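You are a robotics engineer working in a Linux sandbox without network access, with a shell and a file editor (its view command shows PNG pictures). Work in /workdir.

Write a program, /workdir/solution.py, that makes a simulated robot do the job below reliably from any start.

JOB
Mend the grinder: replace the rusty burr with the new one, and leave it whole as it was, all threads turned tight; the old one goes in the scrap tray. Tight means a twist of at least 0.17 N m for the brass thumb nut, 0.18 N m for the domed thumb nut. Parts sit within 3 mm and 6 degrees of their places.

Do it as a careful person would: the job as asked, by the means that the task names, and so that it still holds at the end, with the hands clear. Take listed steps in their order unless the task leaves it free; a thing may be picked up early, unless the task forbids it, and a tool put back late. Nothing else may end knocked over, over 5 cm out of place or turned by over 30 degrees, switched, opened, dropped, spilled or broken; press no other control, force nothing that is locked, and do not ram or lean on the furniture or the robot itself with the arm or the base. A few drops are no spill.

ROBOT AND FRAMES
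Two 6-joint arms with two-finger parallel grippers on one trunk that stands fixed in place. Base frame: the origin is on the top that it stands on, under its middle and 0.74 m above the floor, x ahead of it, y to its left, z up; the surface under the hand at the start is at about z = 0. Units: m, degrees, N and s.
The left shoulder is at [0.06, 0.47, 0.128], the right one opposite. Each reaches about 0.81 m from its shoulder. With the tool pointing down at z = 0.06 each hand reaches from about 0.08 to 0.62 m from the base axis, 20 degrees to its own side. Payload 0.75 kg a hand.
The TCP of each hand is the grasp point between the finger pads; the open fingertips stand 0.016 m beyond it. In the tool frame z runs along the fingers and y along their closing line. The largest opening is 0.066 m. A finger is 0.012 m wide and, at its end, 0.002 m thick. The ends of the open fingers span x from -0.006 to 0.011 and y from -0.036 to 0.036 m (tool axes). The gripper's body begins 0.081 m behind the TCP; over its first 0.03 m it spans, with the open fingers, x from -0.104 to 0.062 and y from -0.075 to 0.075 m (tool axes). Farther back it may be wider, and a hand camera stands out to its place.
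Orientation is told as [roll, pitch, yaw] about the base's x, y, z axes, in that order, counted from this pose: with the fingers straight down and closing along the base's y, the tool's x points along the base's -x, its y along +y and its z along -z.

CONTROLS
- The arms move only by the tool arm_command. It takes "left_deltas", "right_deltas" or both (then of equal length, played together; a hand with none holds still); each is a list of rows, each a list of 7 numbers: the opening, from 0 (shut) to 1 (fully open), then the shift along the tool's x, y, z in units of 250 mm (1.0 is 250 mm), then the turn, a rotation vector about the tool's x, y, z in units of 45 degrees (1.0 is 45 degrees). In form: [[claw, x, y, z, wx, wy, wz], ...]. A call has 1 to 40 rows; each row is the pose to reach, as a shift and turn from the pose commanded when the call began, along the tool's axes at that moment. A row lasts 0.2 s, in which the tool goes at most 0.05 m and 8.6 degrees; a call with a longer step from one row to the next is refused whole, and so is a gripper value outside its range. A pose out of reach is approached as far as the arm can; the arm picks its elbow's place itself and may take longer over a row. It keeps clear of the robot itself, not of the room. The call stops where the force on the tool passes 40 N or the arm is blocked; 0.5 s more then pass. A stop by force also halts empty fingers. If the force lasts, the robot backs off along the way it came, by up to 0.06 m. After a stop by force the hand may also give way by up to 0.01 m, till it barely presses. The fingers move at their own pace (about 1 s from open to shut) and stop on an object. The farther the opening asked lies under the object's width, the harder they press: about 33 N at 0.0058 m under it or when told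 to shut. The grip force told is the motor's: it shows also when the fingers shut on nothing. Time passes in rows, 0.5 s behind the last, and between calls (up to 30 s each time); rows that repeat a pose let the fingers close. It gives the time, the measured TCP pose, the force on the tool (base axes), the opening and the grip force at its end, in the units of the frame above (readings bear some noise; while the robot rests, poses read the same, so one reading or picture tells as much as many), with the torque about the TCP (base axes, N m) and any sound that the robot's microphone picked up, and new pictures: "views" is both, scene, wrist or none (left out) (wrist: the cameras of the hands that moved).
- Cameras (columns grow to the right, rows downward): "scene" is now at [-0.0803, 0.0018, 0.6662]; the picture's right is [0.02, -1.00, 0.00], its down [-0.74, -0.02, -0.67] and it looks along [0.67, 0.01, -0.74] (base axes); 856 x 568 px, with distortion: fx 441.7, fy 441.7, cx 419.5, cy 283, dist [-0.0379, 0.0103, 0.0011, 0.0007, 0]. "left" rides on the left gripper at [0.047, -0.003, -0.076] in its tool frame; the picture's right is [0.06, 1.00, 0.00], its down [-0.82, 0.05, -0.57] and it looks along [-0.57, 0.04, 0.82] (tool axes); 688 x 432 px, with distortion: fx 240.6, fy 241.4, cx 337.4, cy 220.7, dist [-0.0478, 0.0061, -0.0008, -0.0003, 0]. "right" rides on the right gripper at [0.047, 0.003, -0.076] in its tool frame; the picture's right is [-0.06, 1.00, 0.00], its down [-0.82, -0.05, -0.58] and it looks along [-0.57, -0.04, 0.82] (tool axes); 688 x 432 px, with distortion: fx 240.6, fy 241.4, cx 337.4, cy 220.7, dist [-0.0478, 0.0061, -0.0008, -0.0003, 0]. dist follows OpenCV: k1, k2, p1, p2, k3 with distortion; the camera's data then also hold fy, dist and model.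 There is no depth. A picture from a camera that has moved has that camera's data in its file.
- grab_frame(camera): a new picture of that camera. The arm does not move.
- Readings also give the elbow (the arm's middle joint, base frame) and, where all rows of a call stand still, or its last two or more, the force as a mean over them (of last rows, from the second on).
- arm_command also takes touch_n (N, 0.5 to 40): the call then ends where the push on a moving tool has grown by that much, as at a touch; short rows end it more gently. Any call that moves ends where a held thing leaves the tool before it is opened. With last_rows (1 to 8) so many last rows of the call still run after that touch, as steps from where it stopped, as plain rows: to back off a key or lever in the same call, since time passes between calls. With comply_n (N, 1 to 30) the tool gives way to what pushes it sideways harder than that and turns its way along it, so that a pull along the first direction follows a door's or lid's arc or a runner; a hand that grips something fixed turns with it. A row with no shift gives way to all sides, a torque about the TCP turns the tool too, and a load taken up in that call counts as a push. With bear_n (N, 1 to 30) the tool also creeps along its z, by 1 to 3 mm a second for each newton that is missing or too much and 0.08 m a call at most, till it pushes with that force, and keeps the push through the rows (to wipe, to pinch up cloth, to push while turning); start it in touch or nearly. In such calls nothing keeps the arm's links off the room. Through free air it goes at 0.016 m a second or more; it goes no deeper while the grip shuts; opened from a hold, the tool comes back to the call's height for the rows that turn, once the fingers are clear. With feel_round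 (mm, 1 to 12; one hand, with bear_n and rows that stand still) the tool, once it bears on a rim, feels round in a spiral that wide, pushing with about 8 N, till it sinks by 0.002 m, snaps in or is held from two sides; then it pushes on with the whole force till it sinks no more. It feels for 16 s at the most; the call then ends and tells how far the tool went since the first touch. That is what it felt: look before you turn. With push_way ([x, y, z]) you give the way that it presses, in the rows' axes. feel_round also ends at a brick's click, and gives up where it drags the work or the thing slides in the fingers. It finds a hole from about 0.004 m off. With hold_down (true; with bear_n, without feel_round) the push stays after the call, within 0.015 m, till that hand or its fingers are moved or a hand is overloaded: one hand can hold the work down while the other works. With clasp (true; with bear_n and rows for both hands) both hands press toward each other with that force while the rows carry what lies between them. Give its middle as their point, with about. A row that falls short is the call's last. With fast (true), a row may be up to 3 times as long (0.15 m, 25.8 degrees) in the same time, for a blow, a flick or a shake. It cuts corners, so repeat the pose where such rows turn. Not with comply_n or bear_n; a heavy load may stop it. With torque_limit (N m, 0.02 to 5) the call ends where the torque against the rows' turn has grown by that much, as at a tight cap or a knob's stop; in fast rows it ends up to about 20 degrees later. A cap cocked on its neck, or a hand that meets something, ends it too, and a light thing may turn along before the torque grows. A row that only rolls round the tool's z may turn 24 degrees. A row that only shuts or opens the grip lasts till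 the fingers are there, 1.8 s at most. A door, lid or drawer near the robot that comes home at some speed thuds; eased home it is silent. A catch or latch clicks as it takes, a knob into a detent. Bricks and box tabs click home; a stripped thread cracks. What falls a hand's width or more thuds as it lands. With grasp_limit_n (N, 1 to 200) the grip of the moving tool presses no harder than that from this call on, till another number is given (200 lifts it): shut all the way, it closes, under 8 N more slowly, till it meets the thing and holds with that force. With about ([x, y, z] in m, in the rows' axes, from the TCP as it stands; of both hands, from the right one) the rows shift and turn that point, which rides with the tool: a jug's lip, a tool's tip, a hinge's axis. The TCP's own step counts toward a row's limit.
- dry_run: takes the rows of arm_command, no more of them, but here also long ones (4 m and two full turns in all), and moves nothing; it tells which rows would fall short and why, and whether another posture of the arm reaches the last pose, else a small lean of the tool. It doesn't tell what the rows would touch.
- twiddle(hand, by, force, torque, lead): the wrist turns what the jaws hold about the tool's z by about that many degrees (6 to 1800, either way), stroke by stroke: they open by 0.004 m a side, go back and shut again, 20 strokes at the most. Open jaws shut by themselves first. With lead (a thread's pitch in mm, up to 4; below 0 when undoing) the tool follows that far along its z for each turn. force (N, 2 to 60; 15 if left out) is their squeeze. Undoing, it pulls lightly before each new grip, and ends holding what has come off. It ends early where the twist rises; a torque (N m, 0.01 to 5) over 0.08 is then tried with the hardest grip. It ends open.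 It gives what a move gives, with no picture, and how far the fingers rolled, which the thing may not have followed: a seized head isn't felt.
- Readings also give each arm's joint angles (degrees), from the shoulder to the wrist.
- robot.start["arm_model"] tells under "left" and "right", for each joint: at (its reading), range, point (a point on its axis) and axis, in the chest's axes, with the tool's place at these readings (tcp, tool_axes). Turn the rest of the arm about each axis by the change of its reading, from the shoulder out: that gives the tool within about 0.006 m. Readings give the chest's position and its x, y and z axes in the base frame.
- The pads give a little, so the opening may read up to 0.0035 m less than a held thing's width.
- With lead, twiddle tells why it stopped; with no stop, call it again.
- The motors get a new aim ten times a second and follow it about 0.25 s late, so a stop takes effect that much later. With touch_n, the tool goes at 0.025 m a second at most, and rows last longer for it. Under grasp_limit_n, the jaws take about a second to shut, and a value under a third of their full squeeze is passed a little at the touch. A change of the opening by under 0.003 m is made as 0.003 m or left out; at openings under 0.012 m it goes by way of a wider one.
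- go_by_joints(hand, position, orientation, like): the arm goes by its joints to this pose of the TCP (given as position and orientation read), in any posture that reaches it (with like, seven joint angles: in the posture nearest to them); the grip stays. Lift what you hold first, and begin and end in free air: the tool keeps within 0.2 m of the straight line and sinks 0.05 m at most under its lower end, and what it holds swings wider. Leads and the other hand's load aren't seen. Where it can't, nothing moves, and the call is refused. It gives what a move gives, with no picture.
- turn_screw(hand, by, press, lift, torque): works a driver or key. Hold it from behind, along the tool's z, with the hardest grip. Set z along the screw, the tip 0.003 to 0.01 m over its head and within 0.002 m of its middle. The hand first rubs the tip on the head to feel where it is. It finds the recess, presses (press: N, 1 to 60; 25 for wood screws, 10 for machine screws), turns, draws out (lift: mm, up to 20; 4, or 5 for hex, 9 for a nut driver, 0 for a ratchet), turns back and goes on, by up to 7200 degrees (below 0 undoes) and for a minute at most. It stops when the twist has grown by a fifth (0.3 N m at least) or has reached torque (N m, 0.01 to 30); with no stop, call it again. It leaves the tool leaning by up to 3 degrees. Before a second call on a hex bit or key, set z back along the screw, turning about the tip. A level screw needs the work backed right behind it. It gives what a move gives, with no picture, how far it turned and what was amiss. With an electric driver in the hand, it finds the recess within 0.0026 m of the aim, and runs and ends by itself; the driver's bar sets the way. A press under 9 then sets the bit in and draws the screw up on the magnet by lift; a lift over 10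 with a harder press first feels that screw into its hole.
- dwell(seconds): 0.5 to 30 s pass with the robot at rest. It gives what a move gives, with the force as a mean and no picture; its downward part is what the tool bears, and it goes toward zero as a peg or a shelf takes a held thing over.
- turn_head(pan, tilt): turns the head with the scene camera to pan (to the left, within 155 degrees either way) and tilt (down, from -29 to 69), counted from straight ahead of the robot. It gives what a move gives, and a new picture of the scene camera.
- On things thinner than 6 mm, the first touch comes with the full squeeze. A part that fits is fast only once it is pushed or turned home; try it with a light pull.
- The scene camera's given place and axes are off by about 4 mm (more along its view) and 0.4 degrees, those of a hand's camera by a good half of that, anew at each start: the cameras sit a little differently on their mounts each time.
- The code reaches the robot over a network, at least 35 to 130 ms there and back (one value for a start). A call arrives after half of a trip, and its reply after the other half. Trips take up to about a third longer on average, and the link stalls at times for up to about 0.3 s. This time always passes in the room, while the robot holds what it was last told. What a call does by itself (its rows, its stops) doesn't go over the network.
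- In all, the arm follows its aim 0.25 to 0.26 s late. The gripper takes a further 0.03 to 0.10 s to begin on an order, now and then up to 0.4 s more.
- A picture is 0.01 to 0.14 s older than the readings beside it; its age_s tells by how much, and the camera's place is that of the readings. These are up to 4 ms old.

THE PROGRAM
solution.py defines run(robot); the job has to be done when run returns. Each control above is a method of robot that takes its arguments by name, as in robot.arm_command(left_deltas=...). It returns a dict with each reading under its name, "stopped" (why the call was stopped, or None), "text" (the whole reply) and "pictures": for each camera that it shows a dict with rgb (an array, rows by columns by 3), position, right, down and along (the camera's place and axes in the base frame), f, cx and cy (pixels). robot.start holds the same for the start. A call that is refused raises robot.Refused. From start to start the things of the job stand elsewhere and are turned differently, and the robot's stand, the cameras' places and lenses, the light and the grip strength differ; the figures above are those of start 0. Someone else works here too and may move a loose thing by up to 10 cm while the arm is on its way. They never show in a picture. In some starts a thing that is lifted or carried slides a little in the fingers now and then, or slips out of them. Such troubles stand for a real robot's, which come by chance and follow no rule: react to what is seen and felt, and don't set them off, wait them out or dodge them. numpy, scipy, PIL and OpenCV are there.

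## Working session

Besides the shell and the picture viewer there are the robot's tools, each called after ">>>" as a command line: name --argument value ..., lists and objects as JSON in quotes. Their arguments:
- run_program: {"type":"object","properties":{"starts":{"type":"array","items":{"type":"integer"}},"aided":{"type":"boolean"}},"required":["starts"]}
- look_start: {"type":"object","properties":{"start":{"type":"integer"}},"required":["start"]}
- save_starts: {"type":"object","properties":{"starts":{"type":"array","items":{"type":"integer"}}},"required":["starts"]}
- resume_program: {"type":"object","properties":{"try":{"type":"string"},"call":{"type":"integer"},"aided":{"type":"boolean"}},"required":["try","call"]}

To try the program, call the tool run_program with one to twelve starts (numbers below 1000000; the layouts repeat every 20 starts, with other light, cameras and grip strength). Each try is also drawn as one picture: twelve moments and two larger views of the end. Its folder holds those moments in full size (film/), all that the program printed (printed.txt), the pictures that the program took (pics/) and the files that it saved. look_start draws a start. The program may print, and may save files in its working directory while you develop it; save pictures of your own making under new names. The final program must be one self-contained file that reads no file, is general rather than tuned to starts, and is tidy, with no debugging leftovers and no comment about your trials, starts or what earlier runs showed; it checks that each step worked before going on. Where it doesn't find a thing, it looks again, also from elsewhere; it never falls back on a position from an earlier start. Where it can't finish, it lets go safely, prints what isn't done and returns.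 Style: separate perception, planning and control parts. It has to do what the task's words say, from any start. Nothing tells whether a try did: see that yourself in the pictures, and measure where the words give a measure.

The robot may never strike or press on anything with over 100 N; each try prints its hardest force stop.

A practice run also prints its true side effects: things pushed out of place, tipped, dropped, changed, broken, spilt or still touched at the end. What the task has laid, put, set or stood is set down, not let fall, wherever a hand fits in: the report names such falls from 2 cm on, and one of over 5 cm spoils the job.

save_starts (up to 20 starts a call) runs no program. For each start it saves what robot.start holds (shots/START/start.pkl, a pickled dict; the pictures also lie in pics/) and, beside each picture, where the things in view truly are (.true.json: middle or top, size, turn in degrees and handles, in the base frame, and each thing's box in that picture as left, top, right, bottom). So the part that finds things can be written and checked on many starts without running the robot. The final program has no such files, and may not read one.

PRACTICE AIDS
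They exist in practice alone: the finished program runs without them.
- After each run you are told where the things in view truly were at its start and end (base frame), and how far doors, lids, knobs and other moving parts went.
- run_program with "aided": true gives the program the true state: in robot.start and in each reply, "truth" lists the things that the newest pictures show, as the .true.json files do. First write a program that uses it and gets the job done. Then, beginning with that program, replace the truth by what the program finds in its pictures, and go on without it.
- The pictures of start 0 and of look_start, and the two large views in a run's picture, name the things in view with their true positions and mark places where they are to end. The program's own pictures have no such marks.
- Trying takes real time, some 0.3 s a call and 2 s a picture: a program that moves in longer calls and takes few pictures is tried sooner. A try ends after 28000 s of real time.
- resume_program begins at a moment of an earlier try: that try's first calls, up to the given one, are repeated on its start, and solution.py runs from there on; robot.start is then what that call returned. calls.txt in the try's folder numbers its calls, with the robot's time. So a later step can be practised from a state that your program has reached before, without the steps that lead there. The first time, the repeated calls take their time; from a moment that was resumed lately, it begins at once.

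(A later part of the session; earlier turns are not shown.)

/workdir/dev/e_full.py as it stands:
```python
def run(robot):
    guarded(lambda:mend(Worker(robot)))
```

```bash
cd /workdir/dev; wc -l p*.py devlog.py e_full.py t4.py dv.py; cat p0_head.py p1_shapes.py p1b_parts.py
```

```text
  101 p0_head.py
  175 p1_shapes.py
   74 p1b_parts.py
  185 p2_fit.py
  169 p2b_world.py
   52 p3a_chain.py
  224 p3b_plan.py
  172 p4_arm.py
  491 p5_job.py
    0 parts_dev.py
   71 devlog.py
    2 e_full.py
   19 t4.py
   38 dv.py
 1773 total
"""Mend a coffee grinder: strip it, swap the rusty burr for the new one, and build it up again.

Lengths are in metres and angles in degrees unless a name says otherwise; poses are 4 x 4 matrices.
"""
from dataclasses import dataclass
from functools import cached_property, lru_cache

import cv2
import numpy as np
from scipy.spatial import ConvexHull, cKDTree
from scipy.spatial.transform import Rotation

# ======================================================================================
# Geometry
# ======================================================================================

UP = np.array([0.0, 0.0, 1.0])
TOOL_DOWN = np.diag([-1.0, 1.0, -1.0])
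FULL_OPENING = 0.066


class Trouble(Exception):
    """A step did not work and could not be made good."""


def turn(rotvec):
    return cv2.Rodrigues(np.radians(np.asarray(rotvec, float)))[0]


def turn_of(matrix):
    return Rotation.from_matrix(matrix[:3, :3]).as_rotvec(degrees=True)


def pose(position=(0, 0, 0), axes=None):
    result = np.eye(4)
    result[:3, 3] = position
    if axes is not None:
        result[:3, :3] = axes
    return result


def upright(x, y, z, yaw=0.0):
    return pose((x, y, z), turn([0, 0, yaw]))


def shifted(frame, shift):
    return pose(frame[:3, 3] + shift, frame[:3, :3])


def inverse(frame):
    return pose(-frame[:3, :3].T @ frame[:3, 3], frame[:3, :3].T)


def carry(frame, points):
    return np.asarray(points, float) @ frame[:3, :3].T + frame[:3, 3]


def nudged(frame, step):
    """The frame shifted by step[:3] and turned about its origin by step[3:], both in outer axes."""
    return pose(frame[:3, 3] + step[:3], turn(step[3:]) @ frame[:3, :3])


def difference(frame, origin):
    """The step that nudges origin onto frame."""
    return np.r_[frame[:3, 3] - origin[:3, 3], turn_of(frame[:3, :3] @ origin[:3, :3].T)]


def between(start, end, pace, turn_pace=5.0):
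    """Evenly spaced poses on the straight way from start to end, without the first."""
    step = difference(end, start)
    count = int(max(1, np.ceil(max(np.linalg.norm(step[:3]) / pace, np.linalg.norm(step[3:]) / turn_pace))))
    return [nudged(start, step * i / count) for i in range(1, count + 1)]


def nearest_axes(matrix):
    u, _, v = np.linalg.svd(np.asarray(matrix, float))
    return u @ v


def yaw_of(frame):
    return np.degrees(np.arctan2(frame[1, 0] - frame[0, 1], frame[0, 0] + frame[1, 1]))


def tilt_of(frame):
    return np.degrees(np.arccos(np.clip(frame[2, 2], -1, 1)))


def wrap(angle, period=360.0):
    return (angle + period / 2) % period - period / 2


def tool_axes(yaw, lean=0.0):
    """Fingers down, turned by yaw, then leaned about their closing line toward the camera's side."""
    return turn([0, 0, yaw]) @ turn([0, -lean, 0]) @ TOOL_DOWN


def spread(shift, angle):
    """Covariance of a step from its standard deviations, each one number or three."""
    return np.diag(np.r_[np.broadcast_to(shift, 3), np.broadcast_to(angle, 3)] ** 2)


# ======================================================================================
# Shapes
# ======================================================================================
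# An outline is an array of samples: point, tangent, polarity. It runs anticlockwise round what it
# bounds; the polarity is 1 where the outside is brighter, -1 where it is darker, and 0 for either.

def segment(a, b, count, polarity=0):
    a, b = np.asarray(a, float), np.asarray(b, float)
    along = (np.arange(count)[:, None] + 0.5) / count
    return np.c_[a + along * (b - a), np.tile((b - a) / np.linalg.norm(b - a), (count, 1)), np.full(count, polarity)]


def circle(radius, z, count, polarity=0, x=0.0, y=0.0):
    angle = np.linspace(0, 2 * np.pi, count, endpoint=False)
    cos, sin, zero = np.cos(angle), np.sin(angle), np.zeros(count)
    return np.c_[x + radius * cos, y + radius * sin, zero + z, -sin, cos, zero, zero + polarity]


def rectangle(half_x, half_y, z, count, polarity=0, rounding=0.0):
    x, y = half_x - rounding, half_y - rounding
    sides = (((x, half_y), (-x, half_y)), ((-half_x, y), (-half_x, -y)), ((-x, -half_y), (x, -half_y)),
             ((half_x, -y), (half_x, y)))
    return np.vstack([segment((*a, z), (*b, z), count, polarity) for a, b in sides])


def placed(frame, outline):
    return np.c_[carry(frame, outline[:, :3]), outline[:, 3:6] @ frame[:3, :3].T, outline[:, 6:]]


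class Lump:
    """A convex solid; count is the number of samples that its silhouette gives to an outline."""

    def __init__(self, corners, count=0, polarity=0):
        hull = ConvexHull(corners)
        self.corners, self.count, self.polarity = hull.points[hull.vertices], count, polarity
        self.planes = np.unique(hull.equations.round(6) + 0.0, axis=0)
        self.faces = hull.points[hull.simplices]

    def surface(self, spacing):
        """Points that cover the faces."""
        points = []
        for face in self.faces:
            count = int(np.ceil(np.linalg.norm(face - np.roll(face, 1, 0), axis=1).max() / spacing))
            i, j = np.triu_indices(count + 1)
            points.append(np.c_[i, j - i, count - j] @ face / count)
        return np.vstack(points)

    def silhouette(self, eye):
        ahead = self.corners.mean(0) - eye
        ahead /= np.linalg.norm(ahead)
        across = np.cross(ahead, np.eye(3)[np.argmin(np.abs(ahead))])
        rays = self.corners - eye
        flat = rays @ np.array([np.cross(ahead, across), across]).T / np.maximum(rays @ ahead, 1e-3)[:, None]
        ring = cv2.convexHull((1000 * flat).astype(np.float32), returnPoints=False).ravel()
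        ring = np.r_[ring, ring[0]]
        way = np.r_[0, np.cumsum(np.linalg.norm(np.diff(flat[ring], axis=0), axis=1))]
        stops = (np.arange(self.count) + 0.5) / self.count * way[-1]
        side = np.searchsorted(way, stops) - 1
        a, b = self.corners[ring[side]], self.corners[ring[side + 1]]
        points = a + ((stops - way[side]) / (way[side + 1] - way[side]))[:, None] * (b - a)
        return np.c_[points, (b - a) / np.linalg.norm(b - a, axis=1)[:, None], np.full(self.count, self.polarity)]


def block(xs, ys, zs, count=0, polarity=0):
    """A box from its spans; a single number stands for the span from minus to plus that."""
    xs, ys = (span if np.ndim(span) else (-span, span) for span in (xs, ys))
    return Lump([(x, y, z) for x in xs for y in ys for z in zs], count, polarity)


def lathe(profile, count=0, polarity=0, x=0.0, y=0.0, sides=24):
    """A round solid from (radius, z) pairs."""
    swell = 1 + (np.pi / sides) ** 2 / 3
    return Lump(np.vstack([circle(radius * swell, z, sides, 0, x, y)[:, :3] for radius, z in profile]), count, polarity)


def wall(section, pieces):
    """A hollow round solid as wedges, from the (radius, z) corners of its section."""
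    rings = np.array([circle(radius, z, pieces)[:, :3] for radius, z in section])
    return [Lump(np.vstack([rings[:, i - 1], rings[:, i]])) for i in range(pieces)]


class Shape:
    """Solid lumps that hide things and stand in the way; sharp edges, and skins that only give a silhouette."""

    def __init__(self, lumps, edges=(), skins=()):
        self.lumps, self.edges = lumps, list(edges)
        self.skins = [lump for lump in (*lumps, *skins) if lump.count]
        self.planes = np.vstack([lump.planes for lump in lumps]).astype(np.float32)
        self.firsts = np.cumsum([0] + [len(lump.planes) for lump in lumps[:-1]])
        self.corners = np.vstack([lump.corners for lump in lumps])
        self.middle = (self.corners.min(0) + self.corners.max(0)) / 2
        self.radius = np.linalg.norm(self.corners - self.middle, axis=1).max()

    @cached_property
    def cloud(self):
        """Points that cover the solids."""
        spacing = max(0.004, self.radius / 30)
        points = np.vstack([lump.surface(spacing) for lump in self.lumps])
        return points[np.unique(np.round(points / spacing), axis=0, return_index=True)[1]]

    def outline(self, eye):
        edges = np.vstack(self.edges + [skin.silhouette(eye) for skin in self.skins])
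        return edges[~self.hides(eye, edges[:, :3], -0.0004)]

    def _heights(self, points):
        return self.planes[:, :3] @ np.atleast_2d(points).astype(np.float32).T + self.planes[:, 3:]

    def hides(self, eye, points, margin=0.0005):
        """Which points the solids, grown by margin, hide from the eye."""
        rays = points - eye
        nearest = np.clip(rays @ (self.middle - eye) / (rays * rays).sum(1), 0, 1)
        hidden = np.linalg.norm(eye + nearest[:, None] * rays - self.middle, axis=1) < self.radius + 0.002
        if hidden.any():
            a, b = self._heights(points[hidden]) - margin, self._heights(eye) - margin
            crossing = a / np.where(a == b, 1e-9, a - b)
            enter = np.maximum.reduceat(np.where(a > 0, np.where(b > 0, 2, crossing), 0), self.firsts)
            leave = np.minimum.reduceat(np.where((a <= 0) & (b > 0), crossing, 1), self.firsts)
            hidden[hidden] = (enter < leave).any(0)
        return hidden

    def clearance(self, points):
        """How far the points are outside the solids, at the least."""
        gaps = np.linalg.norm(points - self.middle, axis=1) - self.radius
        near = gaps < 0.03
        if near.any():
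            gaps[near] = np.maximum.reduceat(self._heights(points[near]), self.firsts).min(0)
        return gaps


class Group:
    """Several (shape, pose) pairs that are fitted as one rigid body."""

    def __init__(self, members):
        self.members = members

    def outline(self, eye):
        pieces = []
        for index, (shape, frame) in enumerate(self.members):
            edges = placed(frame, shape.outline(carry(inverse(frame), eye)))
            pieces.append(edges[~hidden_by(self.members[:index] + self.members[index + 1:], eye, edges[:, :3], -0.0002)])
        return np.vstack(pieces)


def hidden_by(members, eye, points, margin=0.0005):
    hidden = np.zeros(len(points), bool)
    for shape, frame in members:
        back = inverse(frame)
        hidden |= shape.hides(carry(back, eye), carry(back, points), margin)
    return hidden


class Fingers:
    """The outline of both fingers as the hand's camera sees them, in the tool frame."""

    def __init__(self, width):
        self.lines, self.hulls = [], []
        for side in (1, -1):
            y = side * width / 2
            front, back = np.array([0.0080, y, 0.01535]), np.array([-0.00164, y, 0.01535])
            inner = np.array([-0.0160, y + side * 0.0040, -0.024])
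            outer = np.array([0.0141, y + side * 0.0146, -0.014])
            corner = front + [0, side * 0.0025, 0]
            for a, b, count in ((back + 0.04 * (inner - back), back + 1.4 * (inner - back), 30),
                                (front + 0.15 * (back - front), back + 0.15 * (front - back), 10),
                                (corner + 1.3 * (outer - corner), corner + 0.05 * (outer - corner), 30)):
                self.lines.append(segment(a, b, count, 1) if side > 0 else segment(b, a, count, 1))
            tip = [(x, y, 0.016) for x in (0.008, -0.002) for y in (0, 0.0025)]
            tip += [(x, y, -0.040) for x in (0.019, -0.022) for y in (0.0045, 0.025)]
            root = [(x, y, z) for x in (0.027, -0.028) for y in (0.005, 0.032) for z in (-0.036, -0.056)]
            self.hulls += [(np.array(lump) + [0, width / 2, 0]) * [1, side, 1] for lump in (tip, root)]

    def outline(self, eye):
        return np.vstack(self.lines)


# Each part's frame lies at the middle of its underside; the body's x points away from its drawer.
STUDS = ((-0.057, 0.057), (0.057, -0.057))
BODY = Shape(
    [block(0.0798, 0.0798, (0.001, 0.012), 100, 1), block(0.068, 0.068, (0.012, 0.081)),
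     block(0.074, 0.074, (0.0815, 0.085), 140, 1), block((-0.072, -0.068), 0.044, (0.013, 0.053)),
     block((-0.089, -0.072), 0.008, (0.025, 0.041)), lathe([(0.005, 0.085), (0.005, 0.139)], 16, sides=12),
     lathe([(0.004, 0.139), (0.003, 0.160)], sides=8), *wall([(0.025, 0.085), (0.030, 0.085), (0.028, 0.0955),
                                                             (0.026, 0.0955)], 8),
     *[lathe([(0.003, 0.085), (0.003, 0.0995)], 0, 0, x, y, 8) for x, y in STUDS]],
    [circle(0.025, 0.096, 40, 1), circle(0.028, 0.096, 40, -1), *[circle(0.002, 0.1, 8, -1, x, y) for x, y in STUDS]])
SEATED_HOPPER = Shape(
    [lathe([(0.011, 0.040), (0.011, 0.054)], sides=12), block(0.0055, 0.044, (0.041, 0.0465)),
     *wall([(0.031, 0.004), (0.035, 0.004), (0.047, 0.040), (0.047, 0.048), (0.045, 0.048)], 12),
     *[block(span, 0.069, (0, 0.0038)) for span in ((-0.069, -0.03), (0.03, 0.069))],
     *[block(0.03, span, (0, 0.0038)) for span in ((-0.069, -0.03), (0.03, 0.069))]],
    [circle(0.0435, 0.048, 70, 1), circle(0.011, 0.054, 16),
     *[segment((i * 0.0057, j * 0.013, 0.0465), (i * 0.0057, j * 0.04, 0.0465), 8) for i in (1, -1) for j in (1, -1)]])
HOPPER = Shape(
    SEATED_HOPPER.lumps,
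    [*SEATED_HOPPER.edges, circle(0.0062, 0.054, 12, 1), *[circle(0.004, 0.0039, 10, 0, x, y) for x, y in STUDS]],
    [block(0.069, 0.069, (0.0003, 0.0037), 110, 1)])
BRASS_NUT = Shape(
    [lathe([(0.013, 0.0053), (0.013, 0.016)], 44), lathe([(0.0083, 0), (0.0083, 0.0053)], sides=12)],
    [circle(0.0128, 0.016, 20), circle(0.0037, 0.016, 8, 1)])
DOMED_NUT = Shape(
    [lathe([(0.014, 0.005), (0.014, 0.0145), (0.0105, 0.0172), (0.006, 0.0192), (0.001, 0.020)], 56),
     lathe([(0.009, 0), (0.009, 0.005)], sides=12)],
    [circle(0.014, 0.0144, 24)])
CRANK = Shape(
    [block(0.0092, 0.0092, (0, 0.012), 20), block(0.007, (-0.089, -0.009), (0, 0.004), 50),
     lathe([(0.007, 0.006), (0.0122, 0.014), (0.0122, 0.0316), (0.008, 0.036)], 36, y=-0.0832)],
    [rectangle(0.004, 0.004, 0.012, 4, 1), rectangle(0.0092, 0.0092, 0.012, 6)])
BURR = Shape(
    [lathe([(0.011, 0.022), (0.011, 0.035)], 24), lathe([(0.0198, 0), (0.0198, 0.002), (0.0115, 0.022)], 30)],
    [circle(0.011, 0.035, 28), circle(0.0058, 0.035, 20, 1)])
BOARD = Shape([block(0.16, 0.36, (-0.012, 0))], [rectangle(0.16, 0.36, 0, 40, -1)])
TRAY = Shape(
    [block(0.053, 0.043, (0, 0.003)),
     *[block(0.054, span, (0, 0.021)) for span in ((-0.044, -0.0425), (0.0425, 0.044))],
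     *[block(span, 0.044, (0, 0.021)) for span in ((-0.054, -0.0525), (0.0525, 0.054))]],
    [rectangle(0.055, 0.045, 0.022, 12, -1, 0.007), rectangle(0.052, 0.042, 0.022, 12, 1, 0.007),
     rectangle(0.0505, 0.0405, 0.006, 12, -1, 0.007)])
BOARD_TOP, TRAY_FLOOR = 0.012, 0.004
# Room kept free behind the board, where the leaflet stands, and round the robot's mast and feet.
BACKDROP = Shape([Lump([(x, y, z) for x, z in ((0.19, 0), (0.23, 0.27), (0.24, 0)) for y in (-0.36, 0.36)])])
MAST = Shape([block((-0.08, 0.05), 0.04, (0, 0.4))])
FOOT = Shape([lathe([(0.11, 0), (0.11, 0.02), (0.07, 0.12)], sides=10)])


@dataclass(frozen=True, eq=False)
class Kind:
    """What is known of a sort of part."""
    shape: Shape
    tip: float              # height of the fingertips over its underside when it is gripped
    girth: float            # its width between the pads
    gate: float             # height over its seat at which its bore meets the shaft or stud
    clear: float            # height over its seat from which it can move sideways
    thread: float = 0.0     # length of its thread
    yaws: tuple = ()        # the ways to grip it, if it is not round
    weight: float = 0.0     # in newtons, if it is heavy enough to be felt

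    @property
    def opening(self):
        return self.girth + 0.011


PITCH = 0.001
DOMED_KIND = Kind(DOMED_NUT, tip=0.0025, girth=0.026, gate=0.009, clear=0.022, thread=0.0067)
BRASS_KIND = Kind(BRASS_NUT, tip=0.0025, girth=0.0235, gate=0.011, clear=0.023, thread=0.0063)
CRANK_KIND = Kind(CRANK, tip=0.0035, girth=0.0177, gate=0.021, clear=0.036, yaws=(90, -90))
HOPPER_KIND = Kind(HOPPER, tip=0.036, girth=0.0201, gate=0.035, clear=0.088, yaws=(90, -90), weight=5.0)
BURR_KIND = Kind(BURR, tip=0.0235, girth=0.0212, gate=0.075, clear=0.087)
```

```bash
cd /workdir/dev; cat p3a_chain.py p3b_plan.py; cat t4.py
```

```text
# ======================================================================================
# Planning
# ======================================================================================

class Chain:
    """The kinematics of one arm."""

    def __init__(self, reading, side):
        model = reading["arm_model"][side]
        chest = pose(reading["chest position"], nearest_axes(np.array(reading["chest axes"]).T))
        self.used = [i for i, axis in enumerate(model["axis"]) if np.linalg.norm(axis) > 0.5]
        self.zero = np.array(model["at"])[self.used]
        self.limits = np.array(model["range"])[self.used]
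        self.points = carry(chest, np.array(model["point"])[self.used])
        self.axes = np.array(model["axis"])[self.used] @ chest[:3, :3].T
        self.axes /= np.linalg.norm(self.axes, axis=1)[:, None]
        self.shoulder = self.points[0, :2]
        self.tool = chest @ pose(model["tcp"], nearest_axes(np.array(model["tool_axes"]).T))

    def links(self, joints):
        """The tool's pose, a point on each joint's axis, and the axes."""
        motion, points, axes = np.eye(4), [], []
        for point, axis, angle in zip(self.points, self.axes, joints - self.zero):
            points.append(carry(motion, point))
            axes.append(motion[:3, :3] @ axis)
            axes_now = turn(axis * angle)
            motion = motion @ pose(point - axes_now @ point, axes_now)
        return motion @ self.tool, np.array(points), np.array(axes)

    def tool_at(self, joints):
        return self.links(joints)[0]

    def forward(self, joints):
        """The tool's pose, and its step for one degree of each joint."""
        tool, points, axes = self.links(joints)
        return tool, np.vstack([np.radians(np.cross(axes, tool[:3, 3] - points)).T, axes.T])

    def solve(self, target, joints):
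        """Joint angles near the given ones that reach the target, or None."""
        joints, scale = np.array(joints, float), np.array([200.0] * 3 + [1.0] * 3)
        for _ in range(20):
            tool, jacobian = self.forward(joints)
            miss = difference(target, tool) * scale
            if np.abs(miss).max() < 0.005:
                return joints
            jacobian = jacobian * scale[:, None]
            step = np.linalg.solve(jacobian.T @ jacobian + 1e-4 * np.eye(6), jacobian.T @ miss)
            joints += step * min(1.0, 30 / np.abs(step).max())
            joints[2] = max(joints[2], self.limits[2, 0] + 4)
        return None


PAD = np.array([0.0, 0.0, 0.010])
FINGERTIPS = np.array([[0.008, 0.0, 0.016], [-0.002, 0.0, 0.016]])
HOVER = 0.045


@lru_cache(maxsize=None)
def hand_shape(opening):
    """The fingers and, with some margin, the gripper's body and the wrist, in the tool frame."""
    return Shape([*[Lump(hull) for hull in Fingers(opening).hulls],
                  block(0.03, opening / 2 + 0.035, (-0.081, -0.056)), block((0.03, 0.066), 0.025, (-0.09, -0.062)),
                  block((-0.107, 0.065), 0.079, (-0.14, -0.077)), lathe([(0.05, -0.25), (0.05, -0.14)], sides=8)])


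def grasp_for(kind, yaw, lean=0.0):
    """The tool's pose in the frame of a part that it grips."""
    axes = tool_axes(yaw, lean)
    drop = -((FINGERTIPS - PAD) @ axes[2]).min()
    return pose((kind.tip + drop) * UP - axes @ PAD, axes)


@dataclass
class Turning:
    """How a hand turns a nut: between two yaws, sweep apart, of which first is the anticlockwise one."""
    first: float
    sweep: float
    strain: float


class Planner:
    """Chooses arms, grips, places and ways. Goals are "seat", "tray", "aside" and "between" (the arms)."""

    def __init__(self, world, arms):
        self.world, self.arms = world, arms

    def joints_for(self, arm, tool):
        """True joint angles for a pose of the tool, or None where it is out of easy reach."""
        way = tool[:2, 3] - arm.chain.shoulder
        if not 0.16 < np.linalg.norm(way) < 0.72:
            return None
        bearing, senses = np.degrees(np.arctan2(way[1], way[0])), np.sign(arm.chain.axes[:, 2])
        roll = wrap(yaw_of(tool[:3, :3] @ TOOL_DOWN) - bearing)
        joints = arm.chain.solve(tool, [senses[0] * bearing, 20, 70, 0, 85, senses[5] * roll])
        if joints is None:
            return None
        joints[5] = wrap(joints[5])
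        read, limits = joints - arm.offsets, arm.chain.limits
        within = (read > limits[:, 0] + [8, 8, 14, 8, 8, 6]).all() and (read < limits[:, 1] - 6).all()
        return joints if within and abs(joints[3]) < 75 and joints[4] > 20 else None

    def gap(self, arm, joints, opening, cloud, load=None):
        """The least room round the hand, the forearm and a load (shape, pose in the tool frame)."""
        tool, points, _ = arm.chain.links(joints)
        gaps = []
        for shape, frame in [(hand_shape(round(opening, 3)), tool)] + ([(load[0], tool @ load[1])] if load else []):
            corners = carry(frame, shape.corners)
            gaps += [shape.clearance(carry(inverse(frame), cloud)).min(),
                     (corners[:, 2] - self.world.level(corners, -0.004)).min()]
        elbow, forearm = points[2], points[4] - points[2]
        high = cloud[cloud[:, 2] > min(elbow[2], points[4, 2]) - 0.08] - elbow
        along = np.clip(high @ forearm / (forearm @ forearm), 0, 1)
        return min(*gaps, np.linalg.norm(high - along[:, None] * forearm, axis=1).min(initial=1) - 0.045)

    def strain(self, arm, tool, lift, opening, cloud):
        """How awkward it is to stand at a pose and rise from it; infinite where that cannot be done."""
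        low = self.joints_for(arm, tool)
        high = None if low is None else self.joints_for(arm, shifted(tool, lift * UP))
        room = -1 if high is None else self.gap(arm, low, opening, cloud)
        if room < 0.0005 or self.gap(arm, (low + high) / 2, opening, cloud) < 0.0005:
            return np.inf
        crowding = max(0.0, 0.012 - self.gap(arm, low, opening + 0.02, cloud[cloud[:, 2] > tool[2, 3] - 0.005]))
        return 0.05 * abs(low[5]) + 0.1 * abs(low[3]) + max(0.0, 40 - high[2]) + 1500 * crowding

    def turning(self, arm, thing):
        """The widest stroke with which an arm can turn a nut on its thread, or None."""
        kind, seat, cloud = thing.kind, self.world.seat(thing), self.world.cloud(thing)
        tool = upright(*seat[:3, 3]) @ grasp_for(kind, 0)
        low = self.joints_for(arm, tool)
        high = self.joints_for(arm, shifted(tool, kind.clear * UP))
        if low is None or high is None:
            return None
        rolls, sense = np.arange(-160, 161, 5), np.sign(arm.chain.axes[5, 2])
        free = [self.gap(arm, np.r_[low[:5], sense * roll], kind.opening, cloud) > 0.002 for roll in rolls]
        for count in range(37, 8, -1):
            middles = [(rolls[i] + rolls[i + count - 1]) / 2 for i in range(len(rolls) - count + 1)
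                       if all(free[i:i + count])]
            if middles:
                sweep = 5.0 * (count - 1)
                return Turning(min(middles, key=abs) + sweep / 2 - sense * low[5], sweep, max(0.0, 40 - high[2]))
        return None

    def parking(self, arm, thing, between=False, reserve=True):
        """Free poses on the board for a part, the handiest first."""
        world, kind = self.world, thing.kind
        taken = [carry(frame, shape.cloud) for shape, frame in world.solids(thing)]
        if reserve and world.hopper.seated and thing is not world.hopper:
            for other in self.arms:
                taken += [carry(frame, HOPPER.cloud) for frame in self.parking(other, world.hopper, reserve=False)[:1]]
        taken = cKDTree(np.vstack(taken)[:, :2])
        footprint = kind.shape.cloud[kind.shape.cloud[:, 2] < 0.008][::7]
        spots = world.floor_spots(0.015)
        spots = spots[world.on_board(spots)]
        reach = [np.linalg.norm(spots[:, :2] - other.chain.shoulder, axis=1) for other in (self.arms if between else [arm])]
        handy = (np.max(reach, 0) < (0.56 if between else 0.5)) & (np.min(reach, 0) > 0.22)
        spots, reach = spots[handy], np.max(reach, 0)[handy]
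        options = []
        for heading in headings(360, 90) if kind is CRANK_KIND else [np.eye(4)]:
            axes = world.body[:3, :3] @ heading[:3, :3]
            points = spots[:, None] + footprint @ axes.T
            room = taken.query(points[..., :2])[0].min(1, initial=1)
            inset = 0.004 if kind is HOPPER_KIND else 0.02
            cost = np.linalg.norm(spots[:, :2] - world.seat(thing)[:2, 3], axis=1) + 8 * np.clip(0.04 - room, 0, 1)
            cost += 0.03 * abs(wrap(yaw_of(heading))) / 90 + np.clip(reach - 0.44, 0, 1)
            fits = world.on_board(points, inset).all(1) & (room > 0.012)
            options += [(price, pose(spot, axes)) for price, spot in zip(cost[fits], spots[fits])]
        return [frame for _, frame in sorted(options, key=lambda option: option[0])]

    def plan_put(self, arm, thing, held, goal):
        """The pose to give a part that lies in the tool as held, with its strain; None where there is none."""
        kind, world, cloud = thing.kind, self.world, self.world.cloud(thing)
        if goal == "seat" and kind.thread:
            turning = self.turning(arm, thing)
            if turning is None or tilt_of(TOOL_DOWN @ held[:3, :3]) > 6:
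                return None
            return turning.strain, pose(world.seat(thing)[:3, 3], tool_axes(turning.first) @ held[:3, :3])
        if goal == "seat":
            places, lift = [world.seat(thing)], kind.clear
        elif goal == "tray":
            places, lift = [upright(*world.tray[:2, 3], world.tray[2, 3] + TRAY_FLOOR)], HOVER
        else:
            places, lift = self.parking(arm, thing, goal == "between")[:60:2], HOVER
        best = None
        for rank, place in enumerate(places):
            if best is not None and best[0] < 3 + rank:
                break
            for frame in [place] if kind.yaws else [place @ heading for heading in headings(360, 15)]:
                strain = rank + self.strain(arm, frame @ inverse(held), lift, kind.opening, cloud)
                if strain < (np.inf if best is None else best[0]):
                    best = strain, frame
        return best

    def grips(self, arm, thing, lean):
        """The grasps with which an arm can take a part, with their strains, the easiest first."""
        kind, cloud = thing.kind, self.world.cloud(thing)
        if thing.seated and kind.thread:
            turning = None if lean else self.turning(arm, thing)
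            return [] if turning is None else [(turning.strain, grasp_for(kind, turning.first - yaw_of(thing.frame)))]
        level = upright(*thing.frame[:3, 3], yaw_of(thing.frame))
        grasps = [grasp_for(kind, yaw, lean) for yaw in kind.yaws or range(0, 360, 15)]
        lift = kind.clear if thing.seated else HOVER
        options = [(self.strain(arm, level @ grasp, lift, kind.opening, cloud), grasp) for grasp in grasps]
        options = sorted((option for option in options if np.isfinite(option[0])), key=lambda option: option[0])
        return options if kind.yaws else options[:1]

    def plan_take(self, thing, goal, busy_arm):
        """The arm and grasp that bring a part to its goal in one go, or None."""
        best, least = None, np.inf
        for lean in (0, 10, -10, 20, -20, 30, -30):
            for arm in self.arms:
                price = abs(lean) + (0 if arm is busy_arm else 4)
                for strain, grasp in self.grips(arm, thing, lean) if price < least else []:
                    put = self.plan_put(arm, thing, inverse(grasp), goal) if price + strain < least else None
                    if put is not None and price + strain + put[0] < least:
                        best, least = (arm, grasp), price + strain + put[0]
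        return best

    def lookouts(self, arm, point, distance, margin):
        """Poses of the tool from which its camera has a point in clear view, the easiest first."""
        cloud, solids, options = self.world.cloud(), self.world.solids(), []
        for lean in (0, 15, 30):
            for yaw in range(0, 360, 30):
                axes = tool_axes(yaw, lean)
                eye = point - distance * axes @ turn([0, -18, 0]) @ UP
                tool = pose(eye - axes @ arm.mount[:3, 3], axes)
                joints = self.joints_for(arm, tool)
                if joints is not None and self.gap(arm, joints, FULL_OPENING, cloud) > margin:
                    hidden = hidden_by(solids, eye, point[None] + [0, 0, 0.01])[0]
                    options.append((lean + 0.1 * abs(joints[5]) + 0.5 * max(0, 40 - joints[2]) + 60 * hidden, tool))
        return [tool for _, tool in sorted(options, key=lambda option: option[0])]

    def route(self, arm, tool, opening, load=None, margin=0.014):
        """Joint angles to pass on the shortest clear way to a pose of the tool."""
        start, end, cloud = arm.joints + arm.offsets, self.joints_for(arm, tool), self.world.cloud()
        if end is None:
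            raise Trouble(f"the {arm.side} arm cannot reach {tool[:3, 3].round(3)}")
        ends = [(arm.chain.tool_at(joints)[:3, 3], self.gap(arm, joints, opening, cloud, load)) for joints in (start, end)]

        def raised(joints, z):
            """The pose of these joints at another height, drawn in toward the shoulder as far as it must be."""
            frame = arm.chain.tool_at(joints)
            inward = np.r_[arm.chain.shoulder - frame[:2, 3], 0]
            for share in (0, 0.04, 0.08, 0.15, 0.25):
                found = arm.chain.solve(shifted(frame, share * inward + (z - frame[2, 3]) * UP), joints)
                if found is not None and found[2] - arm.offsets[2] > arm.chain.limits[2, 0] + 12 and found[4] < 120:
                    return found
            return joints

        def is_clear(a, b, growth):
            count = int(np.abs((b - a) * [1, 1, 1, 0.4, 0.4, 0.25]).max() / 1.2) + 2
            for share in np.linspace(0, 1, count)[1:]:
                joints = a + share * (b - a)
                position = arm.chain.tool_at(joints)[:3, 3]
                need = min(margin, *(room - 0.002 + growth * np.linalg.norm(position - point) for point, room in ends))
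                if self.gap(arm, joints, opening, cloud, load) < need:
                    return False
            return True

        heights = [point[2] for point, _ in ends]
        ways = [[]]
        for z in np.r_[max(heights), np.arange(min(heights) + 0.015, 0.36, 0.025)]:
            ways += [[raised(start + share * (end - start), z)] for share in (0, 0.3, 0.5, 0.7, 1)]
            ways += [[raised(start + share * (end - start), z) for share in shares] for shares in ((0, 1), (0.2, 0.8))]

        def length(way):
            points = [arm.chain.tool_at(joints)[:3, 3] for joints in (start, *way, end)]
            return np.linalg.norm(np.diff(points, axis=0), axis=1).sum() + 0.02 * len(way)

        ways.sort(key=length)
        for growth in (0.2, 0.05, 0.0):
            for way in ways:
                if all(is_clear(a, b, growth) for a, b in zip([start, *way], [*way, end])):
                    return [*way, end]
        raise Trouble(f"the {arm.side} arm has no clear way to {tool[:3, 3].round(3)}")


from dv import *
import json,time
class Fake: pass
for n in eval(sys.argv[1]):
    Fake.start=s=pickle.load(open('/workdir/shots/%d/start.pkl'%n,'rb')); rig=Rig(Fake); v=View(s['pictures']['scene']); T={t['name']:t for t in json.load(open('/workdir/shots/%d/pics/000_scene.true.json'%n))['things']}
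    W=World([a.chain.shoulder for a in rig.arms]); W.move_body(find_grinder(v,W)); W.board=find_board(v,W); tg=tray_guesses(v,W); W.tray=tg[0][1]; bg=part_guesses(v,W,W.new_burr)
    e=lambda F,name:mm(F[:2,3]-T[name]['centre'][:2])
    ms=[camera_mount(View(s['pictures'][a.side]),a.mount,a.width) for a in rig.arms]
    print(n,'G',mm(W.body[:2,3]),e(W.body,'coffee grinder'),'B',e(W.board,'grinder parts board'),round(yaw_of(W.board),1),'T',e(W.tray,'scrap tray'),[round(float(x[0]),2) for x in tg[:3]],'b',e(bg[0][1],'burr'),[round(float(x[0]),2) for x in bg[:2]],[m is not None for m in ms])
    if len(sys.argv)<3: continue
    W.new_burr.frame=upright(*T['burr']['centre'][:2],.012); P=Planner(W,rig.arms); busy=None
    for th,goal in [(t,'aside') for t in W.things[:5]]+[(W.old_burr,'tray')]+[(t,'seat') for t in (W.new_burr,W.hopper,*W.nuts,W.crank,W.dome)]:
        t0=time.time(); p=P.plan_take(th,goal,busy)
        if p is None: print('  ',th.name,goal,'NONE'); th.frame=None; th.seated=False; continue
        a,g=p; busy=a; tn=P.turning(a,th) if th.kind.thread else None; lift=th.kind.clear if th.seated else HOVER
        j=P.joints_for(a,shifted(th.frame@g,lift*UP)); th.frame=None; th.seated=False; st,F=P.plan_put(a,th,inverse(g),goal); a.joints=j
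        r=P.route(a,shifted(F@g,(th.kind.clear if goal=='seat' else .025)*UP),th.kind.girth,(th.kind.shape,inverse(g)))
        th.frame=F; th.seated=goal=='seat'
        print('  ',th.name,goal,a.side,'lean %.0f'%tilt_of(g[:3,:3]@TOOL_DOWN),'elbow %.0f roll %.0f -> %.0f %.0f'%(j[2],j[5],r[-1][2],r[-1][5]),mm(F[:2,3]),round(yaw_of(F)),'strain %.0f'%st,tn and (round(tn.first),tn.sweep),'via',[round(a.chain.tool_at(x)[2,3]*1e3) for x in r],'%.1fs'%(time.time()-t0))
```

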